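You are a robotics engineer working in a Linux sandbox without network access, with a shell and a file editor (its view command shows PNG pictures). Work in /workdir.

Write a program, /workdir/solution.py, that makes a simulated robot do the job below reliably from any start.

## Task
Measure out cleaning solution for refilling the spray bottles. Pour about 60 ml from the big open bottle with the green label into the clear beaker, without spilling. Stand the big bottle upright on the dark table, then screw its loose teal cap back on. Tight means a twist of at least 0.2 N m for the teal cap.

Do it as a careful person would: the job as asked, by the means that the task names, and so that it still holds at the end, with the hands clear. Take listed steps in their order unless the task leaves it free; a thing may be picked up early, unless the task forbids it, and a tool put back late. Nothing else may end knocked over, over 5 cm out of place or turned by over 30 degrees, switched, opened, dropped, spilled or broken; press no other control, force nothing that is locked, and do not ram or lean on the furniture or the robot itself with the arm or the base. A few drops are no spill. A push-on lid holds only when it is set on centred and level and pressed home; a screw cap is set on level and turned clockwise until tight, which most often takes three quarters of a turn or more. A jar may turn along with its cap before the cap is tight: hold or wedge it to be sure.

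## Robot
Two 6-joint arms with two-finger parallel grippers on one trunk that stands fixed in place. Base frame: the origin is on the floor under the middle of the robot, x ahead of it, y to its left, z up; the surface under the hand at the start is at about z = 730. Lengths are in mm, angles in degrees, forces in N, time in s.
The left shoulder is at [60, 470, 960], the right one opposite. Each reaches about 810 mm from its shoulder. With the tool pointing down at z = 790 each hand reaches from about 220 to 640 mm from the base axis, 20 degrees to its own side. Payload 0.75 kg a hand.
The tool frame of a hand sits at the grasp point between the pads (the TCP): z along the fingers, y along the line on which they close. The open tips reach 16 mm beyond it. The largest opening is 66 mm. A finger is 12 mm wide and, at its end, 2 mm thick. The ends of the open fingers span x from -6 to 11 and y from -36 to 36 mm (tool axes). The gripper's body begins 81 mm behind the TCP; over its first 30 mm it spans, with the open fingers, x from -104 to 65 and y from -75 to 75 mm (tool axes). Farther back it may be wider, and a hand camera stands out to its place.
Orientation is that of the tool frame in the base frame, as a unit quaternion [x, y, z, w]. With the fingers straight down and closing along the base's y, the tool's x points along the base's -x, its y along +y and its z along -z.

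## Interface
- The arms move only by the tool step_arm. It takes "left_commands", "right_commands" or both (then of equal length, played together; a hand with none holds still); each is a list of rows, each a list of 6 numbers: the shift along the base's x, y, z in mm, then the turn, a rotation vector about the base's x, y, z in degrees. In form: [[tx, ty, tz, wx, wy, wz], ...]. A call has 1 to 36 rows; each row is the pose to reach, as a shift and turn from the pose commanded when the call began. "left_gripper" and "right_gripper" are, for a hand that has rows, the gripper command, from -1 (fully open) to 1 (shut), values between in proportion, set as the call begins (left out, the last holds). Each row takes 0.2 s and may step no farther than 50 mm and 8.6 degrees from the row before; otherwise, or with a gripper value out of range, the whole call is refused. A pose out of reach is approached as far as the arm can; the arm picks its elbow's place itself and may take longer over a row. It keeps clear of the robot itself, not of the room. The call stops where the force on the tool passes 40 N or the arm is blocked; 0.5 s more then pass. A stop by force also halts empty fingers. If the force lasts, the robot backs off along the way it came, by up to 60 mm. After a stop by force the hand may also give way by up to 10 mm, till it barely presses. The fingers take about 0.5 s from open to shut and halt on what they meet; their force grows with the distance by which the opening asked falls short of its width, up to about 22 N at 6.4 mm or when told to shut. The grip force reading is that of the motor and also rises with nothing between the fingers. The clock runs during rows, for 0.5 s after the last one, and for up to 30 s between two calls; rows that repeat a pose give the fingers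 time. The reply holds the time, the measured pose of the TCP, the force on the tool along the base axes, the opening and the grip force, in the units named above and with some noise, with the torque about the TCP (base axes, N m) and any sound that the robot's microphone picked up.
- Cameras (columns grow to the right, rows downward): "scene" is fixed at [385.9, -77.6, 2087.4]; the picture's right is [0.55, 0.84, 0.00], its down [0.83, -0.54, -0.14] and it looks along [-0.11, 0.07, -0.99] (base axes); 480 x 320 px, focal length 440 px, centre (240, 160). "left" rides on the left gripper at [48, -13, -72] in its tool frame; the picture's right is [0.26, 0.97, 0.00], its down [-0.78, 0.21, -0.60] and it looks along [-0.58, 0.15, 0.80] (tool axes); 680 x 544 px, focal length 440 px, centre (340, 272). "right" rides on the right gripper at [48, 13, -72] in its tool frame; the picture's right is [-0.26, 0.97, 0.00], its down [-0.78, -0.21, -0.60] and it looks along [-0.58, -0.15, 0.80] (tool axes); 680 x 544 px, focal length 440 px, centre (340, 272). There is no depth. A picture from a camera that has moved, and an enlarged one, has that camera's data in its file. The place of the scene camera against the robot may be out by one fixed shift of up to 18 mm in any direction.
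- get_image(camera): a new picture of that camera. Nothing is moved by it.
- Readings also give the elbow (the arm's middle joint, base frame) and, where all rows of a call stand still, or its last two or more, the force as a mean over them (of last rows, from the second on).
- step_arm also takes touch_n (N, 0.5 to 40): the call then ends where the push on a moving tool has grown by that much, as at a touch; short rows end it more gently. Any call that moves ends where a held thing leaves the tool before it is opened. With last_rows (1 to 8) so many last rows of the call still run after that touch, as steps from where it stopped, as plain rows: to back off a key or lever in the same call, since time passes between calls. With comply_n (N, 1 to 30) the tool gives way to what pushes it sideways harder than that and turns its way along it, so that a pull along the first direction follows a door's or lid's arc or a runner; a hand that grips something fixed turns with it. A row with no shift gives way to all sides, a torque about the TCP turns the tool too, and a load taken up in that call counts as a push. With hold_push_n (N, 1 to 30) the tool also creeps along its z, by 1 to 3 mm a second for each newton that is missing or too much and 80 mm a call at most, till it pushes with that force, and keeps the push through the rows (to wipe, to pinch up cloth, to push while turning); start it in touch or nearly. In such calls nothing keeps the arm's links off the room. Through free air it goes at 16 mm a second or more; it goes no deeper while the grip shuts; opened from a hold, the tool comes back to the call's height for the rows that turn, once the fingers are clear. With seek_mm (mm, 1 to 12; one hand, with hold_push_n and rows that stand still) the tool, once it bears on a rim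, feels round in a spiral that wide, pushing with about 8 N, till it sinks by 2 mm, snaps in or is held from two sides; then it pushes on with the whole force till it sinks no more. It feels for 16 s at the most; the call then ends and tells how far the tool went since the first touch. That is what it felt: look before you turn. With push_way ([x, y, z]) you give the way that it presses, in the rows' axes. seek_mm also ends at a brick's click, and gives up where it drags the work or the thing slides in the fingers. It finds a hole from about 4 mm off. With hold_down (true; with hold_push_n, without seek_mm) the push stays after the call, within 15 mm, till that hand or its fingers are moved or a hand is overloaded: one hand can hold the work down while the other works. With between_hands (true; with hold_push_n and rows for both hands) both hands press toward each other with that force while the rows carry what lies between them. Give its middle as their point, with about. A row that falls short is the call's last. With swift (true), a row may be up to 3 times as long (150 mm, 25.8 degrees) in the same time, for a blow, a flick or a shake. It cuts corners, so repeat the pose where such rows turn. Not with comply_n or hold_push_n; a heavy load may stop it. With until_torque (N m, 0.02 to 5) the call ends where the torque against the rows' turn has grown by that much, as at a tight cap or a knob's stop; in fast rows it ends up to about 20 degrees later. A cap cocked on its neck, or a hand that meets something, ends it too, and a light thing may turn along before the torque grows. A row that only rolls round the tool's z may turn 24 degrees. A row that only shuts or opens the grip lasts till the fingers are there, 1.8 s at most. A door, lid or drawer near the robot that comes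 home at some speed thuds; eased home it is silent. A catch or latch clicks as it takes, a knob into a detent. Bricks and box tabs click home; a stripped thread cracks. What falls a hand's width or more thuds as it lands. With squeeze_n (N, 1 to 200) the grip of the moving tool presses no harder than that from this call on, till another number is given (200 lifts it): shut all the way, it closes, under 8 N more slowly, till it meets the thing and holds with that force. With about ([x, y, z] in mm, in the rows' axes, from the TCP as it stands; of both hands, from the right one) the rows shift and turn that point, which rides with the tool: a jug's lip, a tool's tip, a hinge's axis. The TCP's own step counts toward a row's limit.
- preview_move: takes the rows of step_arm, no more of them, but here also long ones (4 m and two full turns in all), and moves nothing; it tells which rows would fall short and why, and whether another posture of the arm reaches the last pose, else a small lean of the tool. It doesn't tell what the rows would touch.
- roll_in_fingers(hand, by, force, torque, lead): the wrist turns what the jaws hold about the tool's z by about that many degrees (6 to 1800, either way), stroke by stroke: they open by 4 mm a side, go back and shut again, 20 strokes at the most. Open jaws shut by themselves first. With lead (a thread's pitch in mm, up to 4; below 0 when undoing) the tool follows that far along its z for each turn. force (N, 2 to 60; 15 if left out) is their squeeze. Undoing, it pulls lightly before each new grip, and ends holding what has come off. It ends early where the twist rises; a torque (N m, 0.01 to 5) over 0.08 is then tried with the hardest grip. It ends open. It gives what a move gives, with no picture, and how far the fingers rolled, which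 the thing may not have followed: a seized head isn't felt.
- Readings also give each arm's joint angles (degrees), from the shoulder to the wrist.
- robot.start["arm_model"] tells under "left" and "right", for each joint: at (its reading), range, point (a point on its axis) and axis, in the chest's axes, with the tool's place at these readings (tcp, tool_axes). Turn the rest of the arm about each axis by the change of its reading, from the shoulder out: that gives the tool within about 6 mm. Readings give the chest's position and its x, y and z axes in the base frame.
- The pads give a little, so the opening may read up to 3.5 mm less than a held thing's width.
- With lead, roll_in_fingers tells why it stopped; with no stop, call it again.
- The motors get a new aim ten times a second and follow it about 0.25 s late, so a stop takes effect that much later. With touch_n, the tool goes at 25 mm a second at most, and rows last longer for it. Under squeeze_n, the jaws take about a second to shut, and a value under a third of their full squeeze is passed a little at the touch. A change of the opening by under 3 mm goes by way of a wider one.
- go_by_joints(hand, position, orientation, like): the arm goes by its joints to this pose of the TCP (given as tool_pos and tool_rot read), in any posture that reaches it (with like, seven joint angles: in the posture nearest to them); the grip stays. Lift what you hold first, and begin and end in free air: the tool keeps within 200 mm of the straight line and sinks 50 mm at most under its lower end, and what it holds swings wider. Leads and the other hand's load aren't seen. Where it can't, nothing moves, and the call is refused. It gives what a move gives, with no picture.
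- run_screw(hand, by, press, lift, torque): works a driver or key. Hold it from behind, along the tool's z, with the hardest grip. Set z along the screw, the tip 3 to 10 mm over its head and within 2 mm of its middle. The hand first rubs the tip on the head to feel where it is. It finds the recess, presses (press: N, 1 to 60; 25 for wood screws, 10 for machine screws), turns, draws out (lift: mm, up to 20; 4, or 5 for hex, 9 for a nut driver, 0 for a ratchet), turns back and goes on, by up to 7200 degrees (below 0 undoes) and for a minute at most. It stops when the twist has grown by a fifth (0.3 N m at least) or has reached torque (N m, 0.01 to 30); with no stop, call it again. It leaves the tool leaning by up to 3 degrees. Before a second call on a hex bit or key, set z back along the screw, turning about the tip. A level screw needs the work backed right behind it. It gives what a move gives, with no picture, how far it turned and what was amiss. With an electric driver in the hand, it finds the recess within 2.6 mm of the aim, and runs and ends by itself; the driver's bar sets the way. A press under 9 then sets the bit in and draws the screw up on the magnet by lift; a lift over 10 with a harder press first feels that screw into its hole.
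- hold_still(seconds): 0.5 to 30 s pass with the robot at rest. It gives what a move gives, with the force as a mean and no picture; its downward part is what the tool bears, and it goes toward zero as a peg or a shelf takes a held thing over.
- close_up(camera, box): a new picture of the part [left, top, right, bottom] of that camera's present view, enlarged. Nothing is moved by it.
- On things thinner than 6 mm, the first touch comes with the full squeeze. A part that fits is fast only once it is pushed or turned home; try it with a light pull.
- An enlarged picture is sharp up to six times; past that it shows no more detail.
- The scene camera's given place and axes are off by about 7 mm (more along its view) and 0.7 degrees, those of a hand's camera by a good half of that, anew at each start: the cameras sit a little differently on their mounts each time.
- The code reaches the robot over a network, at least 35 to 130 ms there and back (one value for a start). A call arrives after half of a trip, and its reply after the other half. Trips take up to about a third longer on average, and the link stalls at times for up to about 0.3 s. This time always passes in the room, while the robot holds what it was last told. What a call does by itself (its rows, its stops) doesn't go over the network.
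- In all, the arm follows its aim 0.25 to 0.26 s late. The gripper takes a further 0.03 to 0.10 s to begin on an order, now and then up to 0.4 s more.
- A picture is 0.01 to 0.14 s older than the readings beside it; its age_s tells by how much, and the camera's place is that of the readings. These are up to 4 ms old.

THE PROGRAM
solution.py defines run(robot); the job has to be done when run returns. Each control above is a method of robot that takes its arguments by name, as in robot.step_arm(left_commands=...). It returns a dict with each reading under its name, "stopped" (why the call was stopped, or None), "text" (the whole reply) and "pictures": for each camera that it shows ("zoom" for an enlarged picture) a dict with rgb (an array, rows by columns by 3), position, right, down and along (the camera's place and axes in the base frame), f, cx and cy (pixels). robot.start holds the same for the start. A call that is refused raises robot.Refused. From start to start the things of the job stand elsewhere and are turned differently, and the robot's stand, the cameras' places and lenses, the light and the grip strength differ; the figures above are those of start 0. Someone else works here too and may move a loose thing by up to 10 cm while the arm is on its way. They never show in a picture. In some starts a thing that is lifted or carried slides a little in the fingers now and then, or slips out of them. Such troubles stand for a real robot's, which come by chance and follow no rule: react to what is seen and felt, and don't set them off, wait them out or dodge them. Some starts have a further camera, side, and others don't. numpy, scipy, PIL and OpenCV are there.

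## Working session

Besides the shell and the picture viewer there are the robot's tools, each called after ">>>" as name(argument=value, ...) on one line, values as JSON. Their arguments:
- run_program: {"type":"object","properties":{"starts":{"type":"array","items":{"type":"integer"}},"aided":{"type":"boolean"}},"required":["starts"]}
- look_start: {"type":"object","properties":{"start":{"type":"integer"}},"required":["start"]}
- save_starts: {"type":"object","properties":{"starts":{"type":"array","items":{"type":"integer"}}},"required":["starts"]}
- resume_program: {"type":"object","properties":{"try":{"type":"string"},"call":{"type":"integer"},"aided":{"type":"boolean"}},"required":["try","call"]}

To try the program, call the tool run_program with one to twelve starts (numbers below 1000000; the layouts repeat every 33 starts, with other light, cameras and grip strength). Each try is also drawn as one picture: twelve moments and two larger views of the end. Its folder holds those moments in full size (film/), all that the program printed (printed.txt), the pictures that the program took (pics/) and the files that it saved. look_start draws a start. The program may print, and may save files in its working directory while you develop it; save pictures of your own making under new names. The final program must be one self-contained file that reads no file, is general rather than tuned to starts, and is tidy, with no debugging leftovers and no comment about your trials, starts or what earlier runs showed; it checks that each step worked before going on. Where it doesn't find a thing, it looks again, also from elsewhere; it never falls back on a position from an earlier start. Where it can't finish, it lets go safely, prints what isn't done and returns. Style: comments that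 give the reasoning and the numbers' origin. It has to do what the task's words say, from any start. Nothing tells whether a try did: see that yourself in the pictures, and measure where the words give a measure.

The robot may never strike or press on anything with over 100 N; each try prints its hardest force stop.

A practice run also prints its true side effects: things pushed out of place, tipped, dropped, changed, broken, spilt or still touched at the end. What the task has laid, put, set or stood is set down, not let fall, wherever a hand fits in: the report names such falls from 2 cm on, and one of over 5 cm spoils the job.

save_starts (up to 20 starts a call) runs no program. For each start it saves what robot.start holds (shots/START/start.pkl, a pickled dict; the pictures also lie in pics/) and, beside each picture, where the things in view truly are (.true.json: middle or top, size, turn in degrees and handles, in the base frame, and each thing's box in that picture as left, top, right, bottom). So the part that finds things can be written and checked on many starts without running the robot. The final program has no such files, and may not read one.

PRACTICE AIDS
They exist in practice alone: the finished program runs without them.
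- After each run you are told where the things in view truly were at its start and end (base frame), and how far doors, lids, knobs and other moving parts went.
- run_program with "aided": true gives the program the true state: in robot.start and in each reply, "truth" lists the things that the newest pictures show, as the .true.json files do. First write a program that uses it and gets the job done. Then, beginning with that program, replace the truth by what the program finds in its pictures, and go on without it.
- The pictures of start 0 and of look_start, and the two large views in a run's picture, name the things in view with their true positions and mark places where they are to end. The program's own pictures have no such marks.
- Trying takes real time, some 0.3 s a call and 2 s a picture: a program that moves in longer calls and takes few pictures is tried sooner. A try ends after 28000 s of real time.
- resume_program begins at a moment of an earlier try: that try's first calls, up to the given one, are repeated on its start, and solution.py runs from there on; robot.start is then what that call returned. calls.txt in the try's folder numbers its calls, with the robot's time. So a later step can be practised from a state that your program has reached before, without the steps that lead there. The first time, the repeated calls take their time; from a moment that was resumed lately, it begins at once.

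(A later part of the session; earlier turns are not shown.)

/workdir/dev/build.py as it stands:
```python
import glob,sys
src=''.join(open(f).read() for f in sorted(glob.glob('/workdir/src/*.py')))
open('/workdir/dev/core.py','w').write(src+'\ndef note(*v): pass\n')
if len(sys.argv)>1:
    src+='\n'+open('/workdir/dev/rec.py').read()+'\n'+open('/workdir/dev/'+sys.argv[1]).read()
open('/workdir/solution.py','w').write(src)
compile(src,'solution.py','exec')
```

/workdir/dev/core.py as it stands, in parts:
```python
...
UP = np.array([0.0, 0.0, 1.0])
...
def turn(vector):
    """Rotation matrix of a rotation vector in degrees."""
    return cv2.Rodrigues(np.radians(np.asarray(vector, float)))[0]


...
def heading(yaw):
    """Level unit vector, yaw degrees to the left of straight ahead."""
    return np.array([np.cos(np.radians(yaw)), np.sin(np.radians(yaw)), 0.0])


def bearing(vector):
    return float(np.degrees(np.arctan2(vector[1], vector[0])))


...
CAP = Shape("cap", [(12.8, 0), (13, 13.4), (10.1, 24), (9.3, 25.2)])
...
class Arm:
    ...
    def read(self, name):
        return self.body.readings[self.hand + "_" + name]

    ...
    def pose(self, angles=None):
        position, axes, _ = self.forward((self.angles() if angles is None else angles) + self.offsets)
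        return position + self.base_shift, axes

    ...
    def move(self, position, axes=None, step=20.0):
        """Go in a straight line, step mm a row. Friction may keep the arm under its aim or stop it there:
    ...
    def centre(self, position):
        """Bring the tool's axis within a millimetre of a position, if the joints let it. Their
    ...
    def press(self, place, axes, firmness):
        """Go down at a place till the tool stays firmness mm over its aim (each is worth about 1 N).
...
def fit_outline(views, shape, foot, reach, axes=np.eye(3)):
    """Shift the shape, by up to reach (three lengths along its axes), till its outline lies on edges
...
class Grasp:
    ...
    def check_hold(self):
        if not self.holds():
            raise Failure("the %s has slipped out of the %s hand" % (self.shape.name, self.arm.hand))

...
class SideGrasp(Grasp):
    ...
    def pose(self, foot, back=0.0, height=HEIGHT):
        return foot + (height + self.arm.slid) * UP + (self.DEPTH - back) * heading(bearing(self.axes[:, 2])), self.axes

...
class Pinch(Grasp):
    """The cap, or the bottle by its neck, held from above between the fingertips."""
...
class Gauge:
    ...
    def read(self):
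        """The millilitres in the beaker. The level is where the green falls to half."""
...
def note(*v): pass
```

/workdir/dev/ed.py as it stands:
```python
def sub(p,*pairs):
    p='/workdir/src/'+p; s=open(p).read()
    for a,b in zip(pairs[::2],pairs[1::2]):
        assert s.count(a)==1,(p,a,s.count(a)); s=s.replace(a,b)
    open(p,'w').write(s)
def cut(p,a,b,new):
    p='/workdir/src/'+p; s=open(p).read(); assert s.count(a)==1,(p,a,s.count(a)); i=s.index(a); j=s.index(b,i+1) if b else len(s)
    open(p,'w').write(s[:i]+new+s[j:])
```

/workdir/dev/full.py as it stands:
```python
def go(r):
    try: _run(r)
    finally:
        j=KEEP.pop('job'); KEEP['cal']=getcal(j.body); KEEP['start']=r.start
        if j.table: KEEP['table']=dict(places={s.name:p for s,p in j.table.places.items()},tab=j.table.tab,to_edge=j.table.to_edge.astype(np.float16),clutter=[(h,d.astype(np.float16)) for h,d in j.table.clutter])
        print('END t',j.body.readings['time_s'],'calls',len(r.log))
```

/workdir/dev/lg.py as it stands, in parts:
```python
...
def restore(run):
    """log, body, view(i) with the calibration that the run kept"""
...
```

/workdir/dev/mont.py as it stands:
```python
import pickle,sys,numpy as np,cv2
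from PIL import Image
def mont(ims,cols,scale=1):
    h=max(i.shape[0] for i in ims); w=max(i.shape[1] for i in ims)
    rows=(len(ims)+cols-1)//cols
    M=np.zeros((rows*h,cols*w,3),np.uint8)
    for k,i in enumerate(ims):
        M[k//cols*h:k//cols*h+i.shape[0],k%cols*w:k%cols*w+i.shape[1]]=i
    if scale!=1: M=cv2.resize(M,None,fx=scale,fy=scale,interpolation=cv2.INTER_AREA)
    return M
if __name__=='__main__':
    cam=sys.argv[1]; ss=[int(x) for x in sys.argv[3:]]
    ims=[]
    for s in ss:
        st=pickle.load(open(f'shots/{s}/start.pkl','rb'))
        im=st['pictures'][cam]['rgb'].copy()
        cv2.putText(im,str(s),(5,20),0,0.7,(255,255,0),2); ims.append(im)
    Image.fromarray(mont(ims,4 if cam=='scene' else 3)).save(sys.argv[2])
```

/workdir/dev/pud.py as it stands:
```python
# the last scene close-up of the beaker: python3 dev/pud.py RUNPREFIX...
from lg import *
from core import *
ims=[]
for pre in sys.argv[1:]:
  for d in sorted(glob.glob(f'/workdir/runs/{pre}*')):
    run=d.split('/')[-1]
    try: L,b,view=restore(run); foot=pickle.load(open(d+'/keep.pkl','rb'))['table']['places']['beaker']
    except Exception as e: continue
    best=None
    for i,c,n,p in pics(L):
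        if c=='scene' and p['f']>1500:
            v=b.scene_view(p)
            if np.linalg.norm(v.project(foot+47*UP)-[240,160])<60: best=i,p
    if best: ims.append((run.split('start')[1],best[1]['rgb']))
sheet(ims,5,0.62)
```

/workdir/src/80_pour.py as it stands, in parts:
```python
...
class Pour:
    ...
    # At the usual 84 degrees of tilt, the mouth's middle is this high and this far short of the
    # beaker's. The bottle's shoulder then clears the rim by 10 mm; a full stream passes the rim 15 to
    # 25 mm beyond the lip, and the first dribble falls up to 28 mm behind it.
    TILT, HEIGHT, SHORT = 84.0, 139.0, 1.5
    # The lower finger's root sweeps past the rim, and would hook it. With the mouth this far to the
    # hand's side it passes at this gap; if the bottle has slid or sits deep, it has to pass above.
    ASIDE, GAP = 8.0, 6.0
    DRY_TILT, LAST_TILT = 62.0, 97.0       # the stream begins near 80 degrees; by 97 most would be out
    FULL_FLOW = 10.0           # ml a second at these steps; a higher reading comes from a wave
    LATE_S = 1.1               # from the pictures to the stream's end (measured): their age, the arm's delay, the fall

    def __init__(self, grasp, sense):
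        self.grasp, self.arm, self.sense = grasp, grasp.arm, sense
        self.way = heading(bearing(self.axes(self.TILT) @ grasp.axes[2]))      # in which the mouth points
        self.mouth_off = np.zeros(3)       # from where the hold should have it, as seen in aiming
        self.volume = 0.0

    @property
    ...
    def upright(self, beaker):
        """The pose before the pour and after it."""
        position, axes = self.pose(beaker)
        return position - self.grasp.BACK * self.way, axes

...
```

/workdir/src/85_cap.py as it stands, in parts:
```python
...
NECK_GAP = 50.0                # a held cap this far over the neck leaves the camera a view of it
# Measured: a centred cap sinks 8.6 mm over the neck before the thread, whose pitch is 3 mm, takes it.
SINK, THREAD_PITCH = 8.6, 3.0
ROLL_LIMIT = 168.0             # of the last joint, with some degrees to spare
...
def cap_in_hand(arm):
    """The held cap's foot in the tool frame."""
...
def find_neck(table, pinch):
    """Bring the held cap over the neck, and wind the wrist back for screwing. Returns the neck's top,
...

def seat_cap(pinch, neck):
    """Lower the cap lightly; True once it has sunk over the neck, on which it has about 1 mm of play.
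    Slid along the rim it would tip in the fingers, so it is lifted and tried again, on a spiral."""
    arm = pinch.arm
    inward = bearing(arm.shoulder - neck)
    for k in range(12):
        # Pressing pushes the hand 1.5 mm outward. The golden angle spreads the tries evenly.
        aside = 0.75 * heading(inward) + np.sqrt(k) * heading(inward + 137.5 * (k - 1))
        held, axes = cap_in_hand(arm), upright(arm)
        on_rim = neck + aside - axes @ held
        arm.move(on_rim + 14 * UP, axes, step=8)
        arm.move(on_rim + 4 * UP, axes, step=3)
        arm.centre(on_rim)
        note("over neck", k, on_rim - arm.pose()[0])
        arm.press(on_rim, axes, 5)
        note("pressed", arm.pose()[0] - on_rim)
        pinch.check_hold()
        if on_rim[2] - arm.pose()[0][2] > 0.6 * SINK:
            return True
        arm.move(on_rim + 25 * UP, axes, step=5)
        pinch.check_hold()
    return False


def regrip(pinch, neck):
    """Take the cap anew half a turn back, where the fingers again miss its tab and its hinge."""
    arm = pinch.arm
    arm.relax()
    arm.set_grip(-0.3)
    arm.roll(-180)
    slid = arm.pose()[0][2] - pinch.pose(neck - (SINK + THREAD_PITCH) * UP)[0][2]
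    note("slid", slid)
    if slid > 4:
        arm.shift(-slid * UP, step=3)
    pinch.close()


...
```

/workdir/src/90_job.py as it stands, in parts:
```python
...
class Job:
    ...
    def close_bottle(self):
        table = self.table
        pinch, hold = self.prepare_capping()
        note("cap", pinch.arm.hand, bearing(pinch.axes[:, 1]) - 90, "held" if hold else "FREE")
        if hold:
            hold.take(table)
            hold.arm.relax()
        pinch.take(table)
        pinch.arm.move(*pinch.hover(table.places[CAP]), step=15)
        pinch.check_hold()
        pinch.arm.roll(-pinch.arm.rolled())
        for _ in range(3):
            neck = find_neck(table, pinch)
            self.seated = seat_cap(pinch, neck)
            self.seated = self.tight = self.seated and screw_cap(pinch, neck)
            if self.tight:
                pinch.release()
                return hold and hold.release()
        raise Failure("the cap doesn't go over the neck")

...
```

View /tmp/a.png

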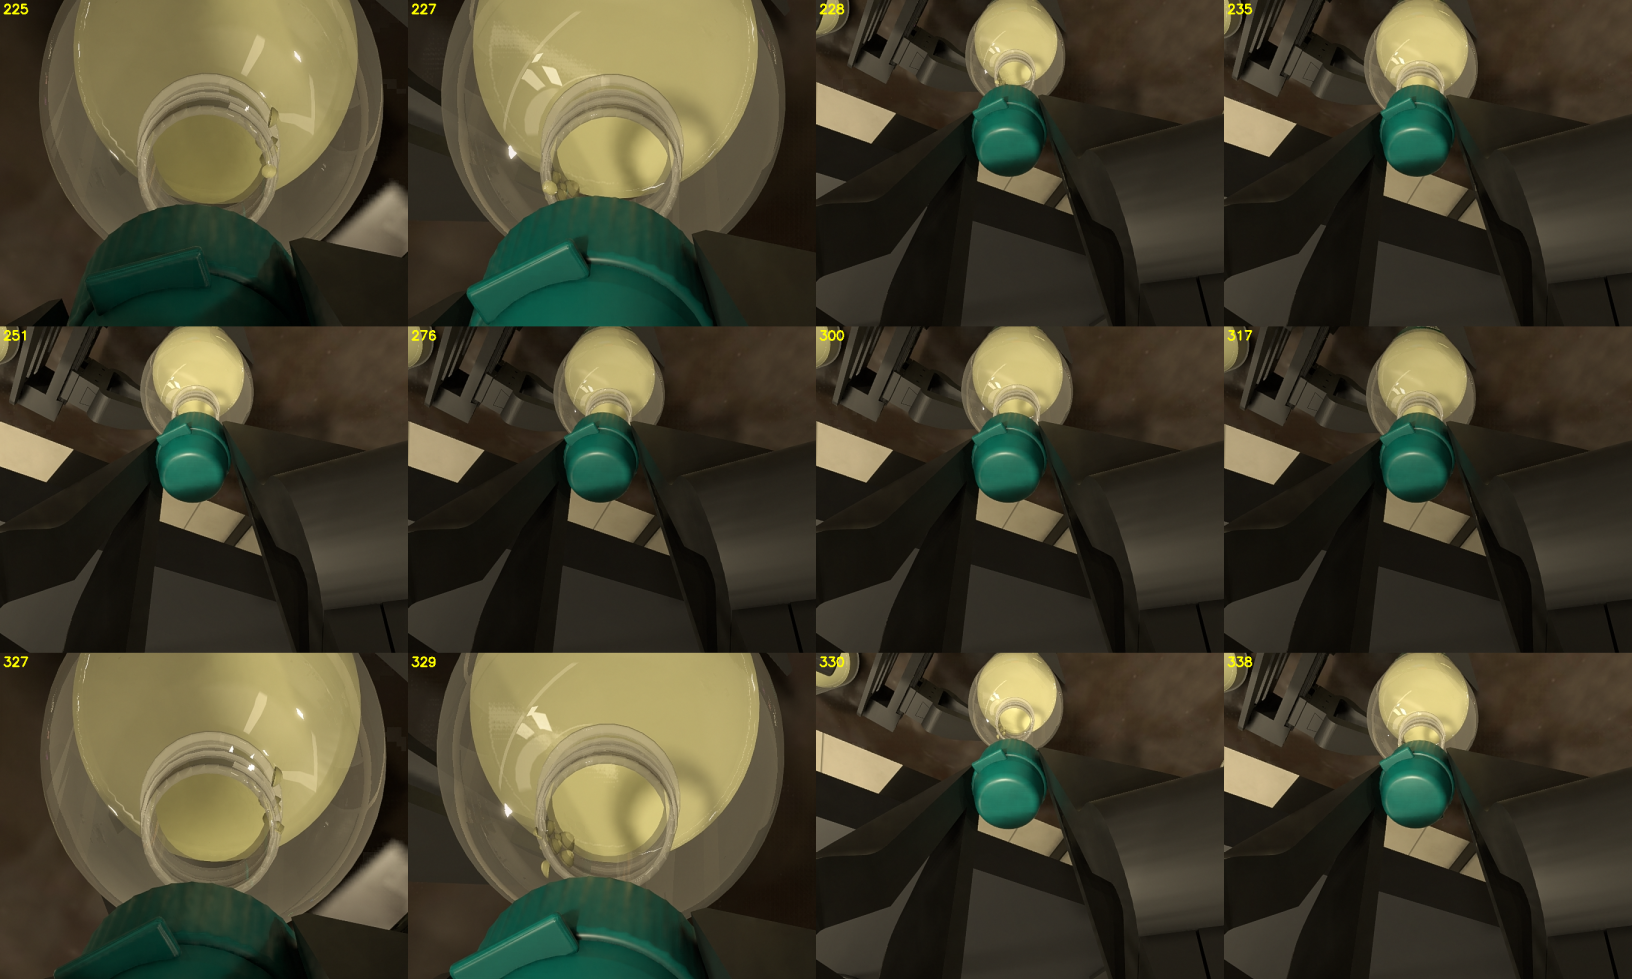

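```bash
cd /workdir && cat > dev/seat.py <<'E'
import glob,re,sys,numpy as np
np.set_printoptions(suppress=True,linewidth=200,precision=1)
def vec(s): return np.array([float(x) for x in re.search(r'\[([^\]]*)\]',s).group(1).split()])
def hd(y): return np.array([np.cos(np.radians(y)),np.sin(np.radians(y))])
for d in sorted(glob.glob('runs/0[34]*')):
    if d[5:8]<sys.argv[1]: continue
    try: N=open(d+'/notes.txt').read().split('\n')
    except: continue
    spot=None;hand=None;out=[];turns=[];held=None
    for l in N:
        if l.startswith('pour ') and 'spot' in l: spot=vec(l)
        if l.startswith('move bottle'): spot=vec(l)
        if l.startswith('cap '): hand=l.split()[1]; free='FREE' in l
        if l.startswith('held'): held=vec(l)
        if l.startswith('over neck'): k=int(l.split()[2])
        if l.startswith('pressed') and spot is not None:
            sh=np.array([60,470 if hand=='left' else -470]); v=sh-spot[:2]; inw=np.degrees(np.arctan2(v[1],v[0]))
            p=vec(l); a=0.75*hd(inw)+np.sqrt(k)*hd(inw+137.5*(k-1))
            F=np.array([hd(inw),hd(inw+90)])
            out.append((F@(a+p[:2]),p[2],held,F@p[:2]))
        if l.startswith('turn '): turns.append(F@vec(l)[:2])
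    if out:
        t=np.array(turns[:24]) if turns else np.zeros((1,2))
        print(d[5:],hand[0],'F' if free else 'H',' '.join(f"({o[0][0]:.1f},{o[0][1]:.1f}){'*' if o[1]<-5 else ''}" for o in out),'| heldx',out[0][2][0],out[-1][2][0],'y',out[0][2][1],'| turnmean',t.mean(0),'z',out[0][1],out[-1][1])
E
python3 dev/seat.py 031
```

```text
031_start135 r H (-0.3,0.6)* | heldx 0.44 0.44 y -0.22 | turnmean [-1.6  1. ] z -7.92 -7.92
031_start138 r F (-1.7,1.3)* | heldx 0.33 0.33 y -0.22 | turnmean [-0.9  0.9] z -7.68 -7.68
031_start142 r F (-0.7,-0.1)* | heldx -1.0 -1.0 y -0.22 | turnmean [-1.5  0.1] z -7.29 -7.29
031_start143 r H (-0.3,0.2)* | heldx 0.0 0.0 y -0.11 | turnmean [-1.1  0.1] z -8.46 -8.46
031_start146 r H (-0.6,0.4) (1.1,-0.1)* | heldx -0.44 -0.56 y -0.56 | turnmean [-2.   0.4] z -0.41 -9.32
031_start147 l H (0.3,-0.2)* | heldx -0.44 -0.44 y 0.0 | turnmean [-0.8  0.8] z -8.68 -8.68
031_start157 r H (-1.0,0.7) (0.1,-0.6) (-1.3,2.4) (0.7,-1.4) (0.5,1.6) (-2.2,-0.7) (1.7,-1.4) (-1.3,2.5) (-1.9,-2.6) (2.8,1.5) (-2.8,1.1) (0.8,-2.0) (-0.5,0.6)* | heldx -0.11 -0.78 y -0.22 | turnmean [-0.8  0. ] z 0.71 -9.24
031_start162 r H (-0.0,0.5) (0.9,-0.3)* | heldx -0.67 -0.89 y -0.56 | turnmean [-0.8  0.3] z -0.93 -10.0
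034_start168 r H (-0.3,0.1)* | heldx 0.78 0.78 y -0.44 | turnmean [-1.6  0.3] z -8.66 -8.66
034_start170 r H (0.5,-0.4)* | heldx 1.0 1.0 y -0.22 | turnmean [-2.3  1.1] z -9.48 -9.48
034_start171 r H (-0.9,-0.5) (1.3,-0.5)* | heldx -1.33 -2.33 y -0.22 | turnmean [-0.9 -0. ] z 0.04 -9.51
034_start175 r F (-0.9,0.7)* | heldx 0.89 0.89 y -0.33 | turnmean [-1.6  0.9] z -9.48 -9.48
034_start179 r H (-1.0,1.1)* | heldx 0.78 0.78 y -0.22 | turnmean [-2.4  0.7] z -8.46 -8.46
037_start169 r H (0.4,0.1)* | heldx 0.11 0.11 y -0.44 | turnmean [-1.5  0.4] z -8.17 -8.17
037_start172 r H (0.0,0.3)* | heldx 1.67 1.67 y -0.22 | turnmean [-2.3  0.5] z -5.78 -5.78
037_start173 r H (-0.6,0.4) (0.9,0.1)* | heldx -0.67 -0.78 y -0.33 | turnmean [-2.   0.5] z -1.11 -9.92
037_start174 r H (0.0,-0.1)* | heldx 0.33 0.33 y -0.22 | turnmean [-2.4  0.7] z -7.87 -7.87
037_start175 r F (-0.5,0.1)* | heldx -1.22 -1.22 y -0.33 | turnmean [-1.1  0.4] z -9.3 -9.3
037_start176 r H (-0.8,0.8) (1.2,-0.0)* | heldx -0.89 -1.67 y -0.33 | turnmean [-1.  -0.1] z -1.99 -11.42
038_start198 r H (-0.4,0.0)* | heldx 1.0 1.0 y -0.22 | turnmean [-1.4  0.1] z -8.12 -8.12
038_start199 r H (0.2,0.6) (0.8,0.7) (-1.6,1.6) (0.7,-0.7)* | heldx 0.22 -2.0 y -0.33 | turnmean [0.  0.4] z 2.39 -8.45
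038_start200 r H (0.2,0.3)* | heldx -0.67 -0.67 y -0.44 | turnmean [-1.3  0.2] z -8.76 -8.76
038_start208 r H (-0.5,-2.6) (0.2,-3.0) (-1.0,-1.8) (-0.1,-2.8) (1.2,0.3) (-2.7,-2.8) (0.5,-1.7) (-0.7,0.2)* | heldx -0.56 -0.78 y -0.56 | turnmean [-0.7 -0.2] z -0.44 -9.36
038_start210 r H (-0.8,-0.6) (0.8,-0.7) (-0.9,1.0)* | heldx -1.33 -1.44 y -0.33 | turnmean [ 0.1 -0.4] z -1.04 -9.76
038_start211 r H (-0.2,0.3)* | heldx -0.56 -0.56 y -0.33 | turnmean [-0.4  0.1] z -9.04 -9.04
039_start212 r H (0.5,0.0)* | heldx 0.59 0.59 y -0.44 | turnmean [-1.8  0.4] z -8.75 -8.75
039_start213 l H (-1.2,0.7) (0.7,0.2)* | heldx -1.48 -2.81 y 0.3 | turnmean [-2.4 -0.5] z -2.39 -11.44
039_start214 r H (0.1,0.3)* | heldx -1.33 -1.33 y -0.3 | turnmean [-0.1  0.1] z -8.9 -8.9
039_start215 r H (-0.3,0.0)* | heldx -1.19 -1.19 y -0.44 | turnmean [-0.9  0.4] z -9.22 -9.22
039_start216 r H (0.5,-0.9) (1.1,0.1)* | heldx 1.48 1.19 y -0.15 | turnmean [-1.6 -0.4] z 0.41 -9.0
039_start241 r H (-1.4,-0.3) (1.0,-0.4)* | heldx -0.15 -0.89 y -0.44 | turnmean [-1.2  0.4] z -1.33 -10.4
040_start217 r H (0.9,0.1)* | heldx -2.22 -2.22 y -0.59 | turnmean [-0.3  0.5] z -10.26 -10.26
040_start218 r H (0.1,0.1)* | heldx -0.15 -0.15 y -0.15 | turnmean [-1.7  0.4] z -8.67 -8.67
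040_start219 r H (-0.3,0.6) (1.1,-0.3) (-1.0,0.6) (-0.8,-2.0) (1.0,1.5) (-2.5,-0.4) (1.4,-1.7) (-0.7,2.3) (-2.6,-1.7) (3.1,1.0) (-4.0,1.7) (0.2,-3.0) (-0.9,-0.4) (1.0,-0.2)* | heldx -0.3 -3.11 y -0.3 | turnmean [-0.6  0.3] z -0.43 -12.56
040_start220 r H (-0.1,0.4)* | heldx 0.89 0.89 y -0.15 | turnmean [-1.3 -0.1] z -9.14 -9.14
040_start221 r H (-0.3,0.4)* | heldx 0.44 0.44 y -0.3 | turnmean [-2.8  1.1] z -7.7 -7.7
040_start222 r H (0.7,0.2)* | heldx -0.59 -0.59 y -0.44 | turnmean [-1.4  0.2] z -10.28 -10.28
040_start223 r H (-0.6,0.0) (1.0,0.2)* | heldx -0.15 -1.04 y -0.44 | turnmean [-1.   0.1] z -1.05 -10.59
```

```bash
cd /workdir && cat > dev/tilt.py <<'E'
import sys,re; sys.path.insert(0,'dev')
from lg import *
import core
from core import *
for run in sys.argv[1:]:
    L,b,view=restore(run)
    N=open(glob.glob(f'runs/{run}*')[0]+'/notes.txt').read().split('\n')
    for l in N:
        if l.startswith('held'):
            i=int(l.split()[1]); v=view(i); arm=b.arms[L[i][1]['camera']]; p,A=arm.pose()
            res=[]
            for t in range(-24,25,4):
                ax=A@turn([0,t,0])
                exp=p+A@Pinch.POINT+ax@[0,0,11]
                f,s=fit_outline([v],CAP,exp,(4,1,4),ax*[-1,1,-1])
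                res.append((s,t,(f-p)@A))
            s,t,f=max(res,key=lambda r:r[0])
            print(run,l,'| best',t,round(s,2),f,'| zero',res[6][2],' '.join('%.2f'%r[0] for r in res))
E
python3 dev/tilt.py 040_start219 038_start199 040_start217 039_start213 040_start223 039_start216
```

```text
040_start219 held 228 [-0.3  -0.3  -2.96] 0.75 | best -4 0.75 [ 1.02 -0.   19.25] | zero [ 0.56 -0.44 21.44] 0.31 0.32 0.33 0.44 0.65 0.75 0.74 0.70 0.65 0.61 0.55 0.49 0.46
040_start219 held 235 [-0.59 -0.44 -2.52] 0.75 | best -4 0.74 [ 0.78 -0.   19.45] | zero [ 0.33 -0.44 21.67] 0.32 0.32 0.33 0.45 0.66 0.74 0.74 0.70 0.65 0.61 0.56 0.48 0.45
040_start219 held 242 [-0.44 -0.3  -2.81] 0.75 | best -4 0.74 [ 0.78  0.   19.45] | zero [ 0.56 -0.44 21.22] 0.37 0.33 0.33 0.45 0.66 0.74 0.74 0.69 0.65 0.60 0.55 0.49 0.46
040_start219 held 251 [-1.04 -0.59 -1.78] 0.71 | best -4 0.74 [ 0.28 -0.22 20.31] | zero [-0.11 -0.67 22.33] 0.31 0.34 0.33 0.53 0.71 0.74 0.69 0.64 0.59 0.54 0.45 0.34 0.33
040_start219 held 259 [-1.04 -0.59 -1.78] 0.71 | best -4 0.75 [ 0.28 -0.22 20.31] | zero [-0.11 -0.67 22.33] 0.31 0.35 0.34 0.54 0.71 0.75 0.69 0.64 0.59 0.53 0.46 0.35 0.33
040_start219 held 267 [-1.04 -0.59 -1.78] 0.72 | best -4 0.75 [ 0.28 -0.22 20.31] | zero [-0.11 -0.67 22.33] 0.31 0.35 0.34 0.53 0.71 0.75 0.70 0.65 0.60 0.55 0.45 0.35 0.34
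040_start219 held 276 [-1.48 -0.74 -1.19] 0.64 | best -8 0.73 [ 0.47 -0.   18.57] | zero [-0.56 -0.89 23.  ] 0.30 0.34 0.34 0.61 0.73 0.70 0.64 0.59 0.53 0.45 0.37 0.34 0.27
040_start219 held 284 [-1.48 -0.74 -1.19] 0.63 | best -8 0.72 [ 0.5   0.   18.35] | zero [-0.56 -0.89 23.  ] 0.43 0.34 0.33 0.61 0.72 0.69 0.62 0.57 0.53 0.45 0.36 0.33 0.27
040_start219 held 292 [-1.48 -0.74 -1.19] 0.66 | best -8 0.73 [ 0.5  -0.   18.35] | zero [-0.33 -0.67 22.56] 0.31 0.34 0.34 0.61 0.73 0.70 0.65 0.60 0.55 0.46 0.37 0.34 0.28
040_start219 held 300 [-1.63 -0.74 -1.04] 0.63 | best -8 0.72 [ 0.22  0.   18.75] | zero [-0.78 -0.89 23.22] 0.42 0.35 0.35 0.61 0.72 0.70 0.62 0.58 0.53 0.44 0.36 0.33 0.29
040_start219 held 309 [-1.63 -0.74 -1.04] 0.64 | best -8 0.72 [ 0.5   0.   18.35] | zero [-0.56 -0.67 22.78] 0.31 0.35 0.35 0.61 0.72 0.70 0.63 0.57 0.53 0.44 0.36 0.33 0.29
040_start219 held 317 [-1.63 -0.74 -1.04] 0.65 | best -8 0.73 [ 0.5  -0.   18.35] | zero [-0.78 -0.89 23.22] 0.31 0.35 0.39 0.60 0.73 0.71 0.64 0.59 0.55 0.46 0.36 0.33 0.29
040_start219 held 330 [-1.33 -0.74 -1.48] 0.67 | best -8 0.74 [ 0.5   0.   18.35] | zero [-0.33 -0.67 22.56] 0.32 0.35 0.34 0.58 0.74 0.72 0.66 0.61 0.55 0.49 0.38 0.35 0.30
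040_start219 held 338 [-3.11 -1.48  1.33] 0.46 | best -12 0.66 [-0.21 -0.   17.81] | zero [-2.11 -1.56 25.22] 0.46 0.38 0.48 0.66 0.56 0.51 0.45 0.38 0.35 0.33 0.33 0.29 0.27
038_start199 held 253 [ 0.22 -0.33  6.33] 0.34 | best -12 0.7 [-1.96 -0.   26.07] | zero [ 2.11 -0.22 26.33] 0.41 0.52 0.65 0.70 0.39 0.32 0.32 0.30 0.29 0.28 0.27 0.25 0.23
038_start199 held 259 [ 0.   -0.44  6.67] 0.35 | best -12 0.68 [-1.96 -0.   26.07] | zero [ 2.11 -0.22 26.33] 0.45 0.48 0.62 0.68 0.40 0.33 0.32 0.31 0.29 0.28 0.26 0.24 0.23
038_start199 held 267 [-1.11 -0.11  7.89] 0.8 | best -4 0.76 [ 0.53  0.22 26.34] | zero [ 1.   -0.22 26.33] 0.33 0.35 0.53 0.61 0.69 0.76 0.45 0.39 0.38 0.34 0.30 0.26 0.26
038_start199 held 275 [-2.   -0.33  8.67] 0.69 | best -8 0.74 [-0.61  0.22 26.27] | zero [-0.11  0.22 26.33] 0.35 0.42 0.57 0.67 0.74 0.47 0.39 0.39 0.35 0.32 0.26 0.25 0.25
040_start217 held 254 [-2.22 -0.59  1.04] 0.76 | best 0 0.76 [-1.22 -0.67 25.  ] | zero [-1.22 -0.67 25.  ] 0.41 0.39 0.47 0.65 0.71 0.73 0.76 0.75 0.62 0.59 0.51 0.46 0.47
039_start213 held 309 [-1.48  0.3   2.07] 0.8 | best 0 0.78 [-0.33  0.22 25.89] | zero [-0.33  0.22 25.89] 0.37 0.39 0.52 0.59 0.69 0.78 0.78 0.61 0.42 0.34 0.33 0.28 0.24
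039_start213 held 319 [-2.81  0.59  3.85] 0.69 | best -4 0.75 [-1.2   0.22 25.55] | zero [-1.    0.22 26.33] 0.38 0.44 0.54 0.62 0.73 0.75 0.52 0.33 0.34 0.32 0.29 0.26 0.25
040_start223 held 461 [-0.15 -0.44 -1.93] 0.77 | best -4 0.78 [ 1.4  -0.22 20.16] | zero [ 1.   -0.44 21.89] 0.43 0.29 0.41 0.68 0.75 0.78 0.76 0.75 0.73 0.72 0.68 0.62 0.56
040_start223 held 468 [-1.04 -0.59 -0.44] 0.77 | best -4 0.79 [ 0.39 -0.22 21.88] | zero [ 0.11 -0.44 23.44] 0.42 0.36 0.50 0.71 0.79 0.79 0.76 0.73 0.69 0.63 0.57 0.53 0.49
039_start216 held 243 [ 1.48 -0.15 -2.67] 0.71 | best 12 0.73 [ 2.08 -0.67 25.79] | zero [ 2.56 -0.   21.22] 0.50 0.40 0.39 0.44 0.61 0.69 0.71 0.71 0.72 0.73 0.72 0.68 0.63
039_start216 held 253 [ 1.19 -0.15 -2.22] 0.71 | best 12 0.71 [ 1.7  -0.67 26.1 ] | zero [ 2.11 -0.22 21.89] 0.47 0.38 0.38 0.50 0.66 0.70 0.70 0.70 0.70 0.71 0.70 0.66 0.59
```

```bash
cd /workdir && for d in runs/039* runs/040*; do echo -n "$d: "; grep -E "^(flow|rest)" $d/notes.txt | tr '\n' '|'; echo; done; python3 dev/pud.py 040; python3 dev/hook.py 040; python3 dev/stream.py 040
```

```text
runs/039_start212: flow 9.29 33.89 1.71|flow 9.77 43.01 0.64|rest 48.63|flow 1.59 56.11 1.35|flow 1.47 57.51 0.59|rest 56.79|
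runs/039_start213: flow 10.2 35.71 1.28|flow 8.84 43.64 0.75|rest 50.67|flow 2.08 54.97 1.32|flow 2.96 58.66 -0.65|rest 56.11|
runs/039_start214: flow 9.45 37.07 1.33|flow 7.75 45.0 0.84|rest 49.99|flow 0.62 56.11 2.79|flow 0.47 56.61 2.29|flow 0.75 58.05 0.85|rest 60.19|
runs/039_start215: flow 17.91 31.4 0.5|rest 33.66|flow 0.45 34.12 24.78|flow 2.38 37.78 8.23|flow 2.74 41.01 5.82|flow 3.49 44.91 3.22|flow 3.47 48.56 2.2|flow 4.83 55.02 -0.07|rest 57.47|
runs/039_start216: flow 5.44 22.33 5.82|flow 4.87 26.83 5.71|flow 5.87 34.03 3.32|flow 6.42 40.85 1.88|flow 6.71 47.47 0.77|rest 59.51|
runs/039_start241: flow 5.06 26.86 5.45|flow 6.6 36.13 2.52|flow 6.34 43.96 1.43|flow 6.52 52.46 0.06|rest 59.51|
runs/040_start217: flow 5.89 27.77 4.37|flow 5.06 32.79 4.28|flow 5.85 40.34 2.26|flow 6.66 48.67 0.6|rest 57.47|
runs/040_start218: flow 7.03 24.6 3.94|flow 7.89 33.85 2.21|flow 7.46 40.7 1.49|flow 7.64 49.35 0.29|rest 56.79|
runs/040_start219: flow 9.89 35.25 1.4|flow 7.96 43.4 0.99|rest 54.07|
runs/040_start220: flow 8.66 34.34 1.86|flow 6.8 40.47 1.77|flow 6.68 47.63 0.75|rest 56.79|
runs/040_start221: flow 8.16 35.48 1.9|flow 8.0 42.56 1.08|flow 7.46 49.36 0.33|rest 55.43|
runs/040_start222: flow 9.07 39.11 1.2|flow 7.03 44.77 1.07|flow 7.65 52.5 -0.12|rest 58.83|
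runs/040_start223: flow 10.04 42.28 0.67|rest 47.95|flow 0.81 49.99 8.91|flow 2.52 55.35 0.75|rest 55.43|
040_start217 r along 68 lateral -23 z 156 gap 10.6 [0.76, 0.72]
040_start218 r along 74 lateral -9 z 133 gap 7.6 [0.73, 0.72]
040_start219 r along 68 lateral -25 z 156 gap 10.5 [0.73, 0.68]
040_start220 l along 73 lateral -6 z 132 gap 7.8 [0.81, 0.75]
040_start221 l along 78 lateral -10 z 132 gap 8.0 [0.82, 0.73]
040_start222 r along 75 lateral -11 z 137 gap 8.5 [0.76, 0.7]
040_start223 l along 77 lateral -10 z 137 gap 8.4 [0.7, 0.65]
040_start217 side 0.06 z 156 stream [-8.5]
040_start218 side 0.40 z 133 stream [15.  24.  23.5 23.5 16.  19.5 14.5 26.5 26.  24.5 28.5 29.5 24.  26.5 19.  24. ]
040_start219 side 0.89 z 156 stream [25. 25.]
040_start220 side 0.22 z 132 stream [35.5 35.  32.  32.  26.5 29.5 25.5 24.5 28.5 23.  26. ]
040_start221 side 0.07 z 132 stream [  2.  -35.5 -31.  -35.5 -44.5 -39.  -35.5  -6.5  -6.  -11.  -22.5 -31.  -27. ]
040_start222 side 0.35 z 137 stream [31.  33.  33.  34.  22.  28.  27.5 26.5 26.  29.  33.  32.5 30.5]
040_start223 side 0.50 z 137 stream [-2.  14.  17.  14.5 16.  14.5 15.5 11. ]
```

View /tmp/a.png

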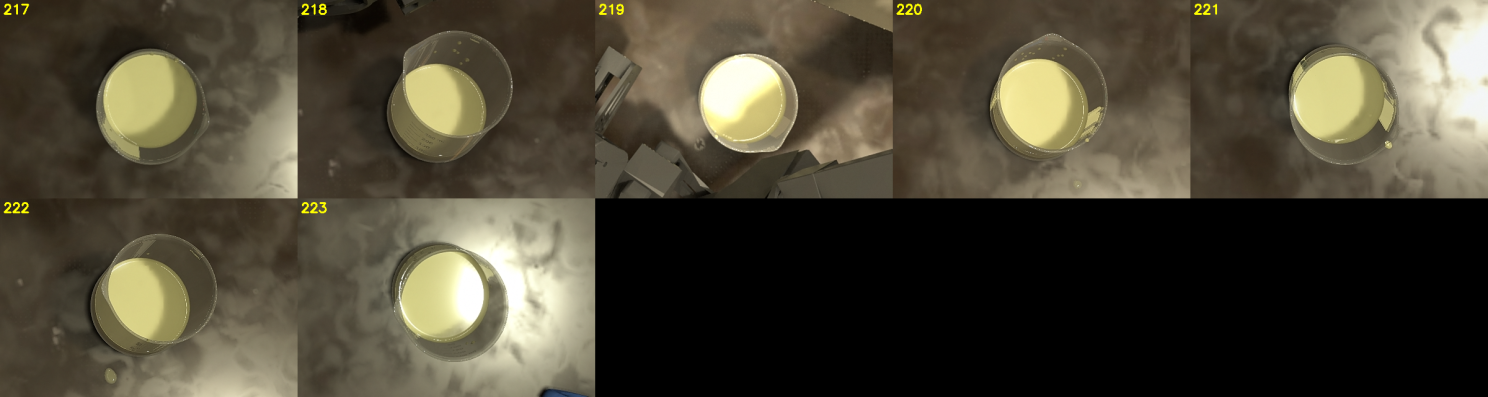

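```bash
cd /workdir && grep -vE "^(seen|turn|pour [0-9]|locate)" runs/040_start223/notes.txt | head -60 | cut -c1-150; cat runs/040_start223/printed.txt | tail -5; python3 dev/lg.py 040_start223 | cut -c1-900
```

```text
places [513.63  22.78 730.  ] [ 521.31 -196.    730.  ] [637.19 118.26 730.  ] tab 88.88
move bottle SideGrasp right [330. -70. 730.]
over [-2.82  0.48 -0.2 ]
down [-1.23  0.34  0.19]
close bottle 58.5
slide 89 -1.5 68.5
slide 94 -1.0 68.0
slide 98 0.5 66.5
slide 100 0.0 67.0
slide 104 0.5 66.5
put [0.26 0.98 0.01]
pour left 1 12.74 spot [330. -70. 730.]
over [ 0.04  0.35 -0.52]
down [ 0.19  0.78 -0.81]
close bottle 58.4
slide 136 0.5 66.5
slide 141 2.5 64.5
FAILURE 142 the bottle has slipped out of the left hand
places [326.54 -59.17 730.  ] [ 521.31 -196.    730.  ] [637.19 118.26 730.  ] tab 89.04
pour left 1 10.47 spot [330. -70. 730.]
over [ 0.03 -0.33 -0.25]
down [-0.2  -0.65 -0.38]
close bottle 57.9
slide 237 -4.0 71.0
slide 242 -4.0 71.0
slide 244 -1.5 68.5
slide 246 -4.0 71.0
slide 248 -2.75 69.75
slide 252 -1.0 68.0
slide 254 -1.5 68.5
slide 256 -2.75 69.75
slide 258 -1.5 68.5
slide 262 -2.25 69.25
mouth 274 [ 2.66  1.2  -1.15] 0.49
aim [ -2.29 -14.41   4.31]
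mouth 279 [0.59 0.25 0.2 ] 0.47
aim [ 0.39 -0.53 -4.13]
mouth 282 [ 0.05 -0.87 -0.35] 0.52
aim [ 0.56 -1.15 -2.  ]
flow 10.04 42.28 0.67
rest 47.95
mouth 318 [-0.14  0.62  0.09] 0.54
aim [ 0.34 -0.91 -5.02]
flow 0.81 49.99 8.91
flow 2.52 55.35 0.75
rest 55.43
slide 345 -1.5 68.5
slide 349 -1.5 68.5
slide 351 -1.75 68.75
slide 353 -2.0 69.0
slide 357 -2.0 69.0
slide 359 -2.5 69.5
slide 361 -1.5 68.5
slide 363 -1.25 68.25
slide 367 -1.5 68.5
slide 369 1.5 65.5
put [ 0.43 -1.57  1.01]
move cap right [ 0.05  0.2  -0.98] [ 350. -270.  730.]
down [ 0.82 -0.01  1.43]
close cap 23.8
Attempt 1: the bottle has slipped out of the left hand
Done: 55 ml are in the beaker, and the bottle stands capped.
END t 666.2 calls 536
3sz 4sz 5sz 6sz 7sz 8sz 9sz 10sz 11sz 14l 17l 20l 23l 26l 29l 32l 35l 38l 42r 45r 48r 51r 54r 57r 60r 63r 66r 68sz 69sz 70sz 71sz 73sz 74sz 75sz 77r 78sz 79sz 81r 82sz 83sz 85r 89r 90sz 91sz 94r 95sz 96sz 98r 100r 101sz 102sz 104r 118sz 120sz 121sz 122sz 124l 125sz 126sz 128l 129sz 130sz 132l 136l 137sz 138sz 141l 151sz 152sz 153sz 154sz 155sz 156sz 157sz 158sz 159sz 162l 165l 168l 171l 174l 177l 180l 183l 186l 190r 193r 196r 199r 202r 205r 208r 211r 214r 216sz 217sz 218sz 219sz 221sz 222sz 223sz 225l 226sz 227sz 229l 230sz 231sz 233l 237l 238sz 239sz 242l 244l 246l 248l 249sz 250sz 252l 254l 256l 258l 259sz 260sz 262l 265sz 266sz 269rz 270rz 271rz 273rz 274sz 278rz 279sz 281rz 282sz 284rz 286rz 288rz 290rz 292rz 294rz 296rz 298rz 300rz 302rz 304rz 305rz 306rz 308rz 309rz 310rz 313rz 314rz 315rz 316rz 317rz 318sz 320rz 322rz 323rz 324rz 326rz 327rz 328rz 330rz 331rz 332rz 335rz 336rz 337
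```

View /workdir/runs/040_start223/film.png

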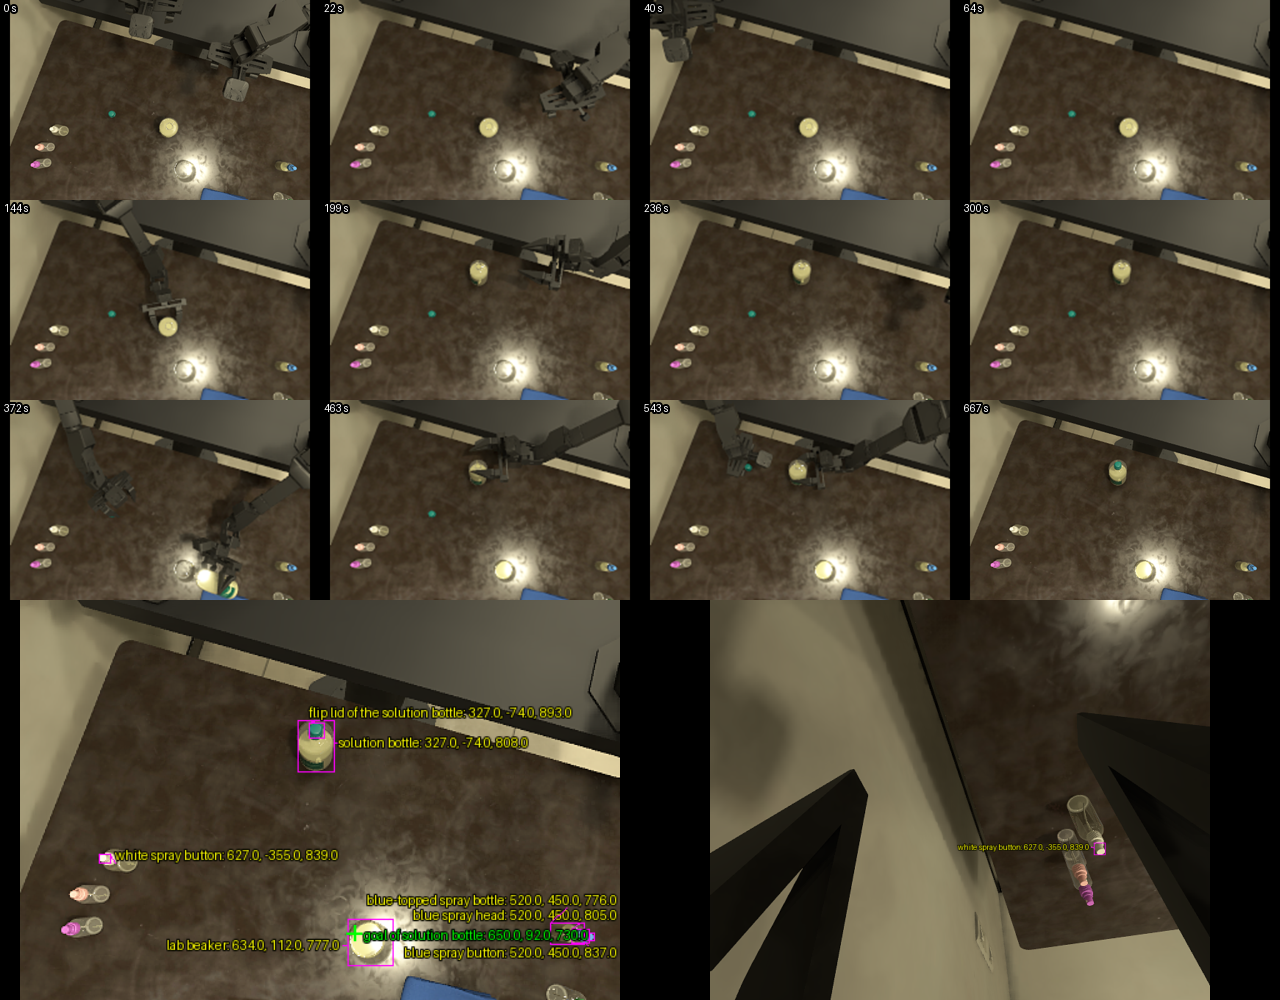

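```bash
cd /workdir
grep -h "FAILURE" runs/0[34]*/notes.txt | cut -d' ' -f3- | sort | uniq -c; python3 - <<'E'
import sys; sys.path.insert(0,'dev')
from ed import *
cut('85_cap.py','def seat_cap','def regrip','''def seat_cap(pinch, neck, tries):
    """Lower the cap lightly; True once it has sunk over the neck. Slid along the rim it would tip in the
    fingers, so it is lifted and tried again where the neck, after the misses, most likely is."""
    arm = pinch.arm
    places = neck + np.mgrid[-4:4.1:0.25, -4:4.1:0.25, 0:1].reshape(3, -1).T
    odds = np.exp(-np.linalg.norm(places - neck, axis=1) / 1.2)      # the neck is seen to about that many mm
    for k in range(tries):
        held, axes = cap_in_hand(arm), upright(arm)
        likeliest = places[((cdist(places, places) < PLAY) @ odds).argmax()]
        # Pressing pushes the hand about a millimetre away from its shoulder.
        on_rim = likeliest + 1.1 * heading(bearing(arm.shoulder - neck)) - axes @ held
        arm.move(on_rim + 14 * UP, axes, step=8)
        arm.move(on_rim + 4 * UP, axes, step=3)
        arm.centre(on_rim)
        note("over neck", k, on_rim - arm.pose()[0])
        arm.press(on_rim, axes, 5)
        note("pressed", arm.pose()[0] - on_rim, "at", (arm.pose()[0] + axes @ held - neck)[:2], "aim", (likeliest - neck)[:2])
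        pinch.check_hold()
        if on_rim[2] - arm.pose()[0][2] > 0.6 * SINK:
            return True
        odds[np.hypot(*(places - arm.pose()[0] - axes @ held).T[:2]) < PLAY] /= 10
        arm.move(on_rim + 25 * UP, axes, step=5)
        pinch.check_hold()
    return False


''')
sub('85_cap.py','''# Measured: a centred cap sinks 8.6 mm over the neck before the thread, whose pitch is 3 mm, takes it.
SINK, THREAD_PITCH = 8.6, 3.0''','''# Measured: a cap within 1.1 mm of the neck's middle sinks 8.6 mm before the thread, whose pitch is 3 mm, takes it.
PLAY, SINK, THREAD_PITCH = 1.1, 8.6, 3.0''')
sub('90_job.py','''        for _ in range(3):
            neck = find_neck(table, pinch)
            self.seated = seat_cap(pinch, neck)''','''        for tries in (6, 10, 16):      # ever farther round, each time after a new look at the neck
            neck = find_neck(table, pinch)
            self.seated = seat_cap(pinch, neck, tries)''')
sub('80_pour.py','FULL_FLOW = 10.0           # ml a second at these steps; a higher reading comes from a wave','FULL_FLOW = 8.5            # ml a second at these steps; a higher reading comes from a wave or the first gush',
'LATE_S = 1.1 ','LATE_S = 0.7 ')
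E
python3 - <<'E'
import numpy as np
from scipy.spatial.distance import cdist
places=np.mgrid[-4:4.1:0.25, -4:4.1:0.25, 0:1].reshape(3, -1).T
odds=np.exp(-np.linalg.norm(places,axis=1)/1.2); tot=odds.sum()
for k in range(16):
    p=places[((cdist(places,places)<1.1)@odds).argmax()]
    odds[np.linalg.norm(places-p,axis=1)<1.1]/=10
    print(k,p[:2],round(np.linalg.norm(p),2),round(odds.sum()/tot,2))
E
sed -i 's/a=0.75\*hd(inw)+np.sqrt(k)\*hd(inw+137.5\*(k-1))/a=0.75*hd(inw)+np.sqrt(k)*hd(inw+137.5*(k-1)) if " at " not in l else vec(l[l.index(" at "):])-p[:2]/' dev/seat.py; python3 dev/build.py full.py
```

```text
      1 the beaker isn't where it was
      1 the bottle can't be brought within reach
      1 the bottle has slid by 34 mm in the fingers
      1 the bottle has slid by 59 mm in the fingers
      1 the bottle has slipped out of the left hand
      1 the bottle's mouth isn't to be seen
      1 the cap doesn't get tight
      1 the left arm doesn't get up to [ 279. -153.  953.]
      1 the right hand got no proper hold of the cap
0 [0. 0.] 0.0 0.76
1 [-1.25 -0.5 ] 1.35 0.68
2 [ 1.25 -0.5 ] 1.35 0.59
3 [0.   1.75] 1.75 0.51
4 [ 0.   -2.25] 2.25 0.44
5 [-2.  1.] 2.24 0.39
6 [2. 1.] 2.24 0.33
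7 [-2. -2.] 2.83 0.3
8 [ 2. -2.] 2.83 0.27
9 [-1.5  3. ] 3.35 0.24
10 [1.5 3. ] 3.35 0.22
11 [ 3.25 -0.5 ] 3.29 0.19
12 [-3.25 -0.5 ] 3.29 0.17
13 [0.   0.75] 0.75 0.15
14 [3.25 1.75] 3.69 0.14
15 [-3.25  1.75] 3.69 0.13
```

```bash
cd /workdir && python3 - <<'E'
import numpy as np
from scipy.spatial.distance import cdist
places=np.mgrid[-4:4.1:0.25, -4:4.1:0.25, 0:1].reshape(3, -1).T
for s,f in ((0.7,10),(0.6,20),(0.7,30)):
  odds=np.exp(-np.linalg.norm(places,axis=1)/s); tot=odds.sum(); o=[]
  for k in range(16):
    p=places[((cdist(places,places)<1.1)@odds).argmax()]
    odds[np.linalg.norm(places-p,axis=1)<1.1]/=f
    o.append(f"{p[:2]}")
  print(s,f,' '.join(o))
E
```

```text
0.7 10 [0. 0.] [-0.75  0.  ] [ 1.25 -0.25] [0.25 1.5 ] [ 0.   -1.75] [-1.75  1.  ] [-2. -1.] [2.   1.25] [ 1.75 -1.5 ] [-0.25  2.25] [-0.75 -2.25] [ 3.   -0.25] [-3.   0.5] [1.25 3.  ] [ 1. -3.] [0.5  0.25]
0.6 20 [0. 0.] [ 0.5 -1. ] [-0.5  1. ] [-1.5  -0.75] [1.5  0.75] [-0.25 -2.25] [0.25 2.25] [ 1.75 -1.25] [-1.75  1.25] [-2.75 -0.25] [2.75 0.25] [-2.   -2.25] [2.   2.25] [-1.5  3. ] [ 1.5 -3. ] [0.25 0.5 ]
0.7 30 [0. 0.] [-0.25 -1.25] [-0.25  1.25] [1.5 0. ] [-1.75  0.  ] [ 1.25 -2.  ] [1.25 2.  ] [-1.75  2.25] [-1.75 -2.25] [ 2.75 -0.5 ] [ 0.   -3.25] [0.   3.25] [3.   1.25] [-3.  -0.5] [-3.25  1.25] [0.75 0.  ]
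```

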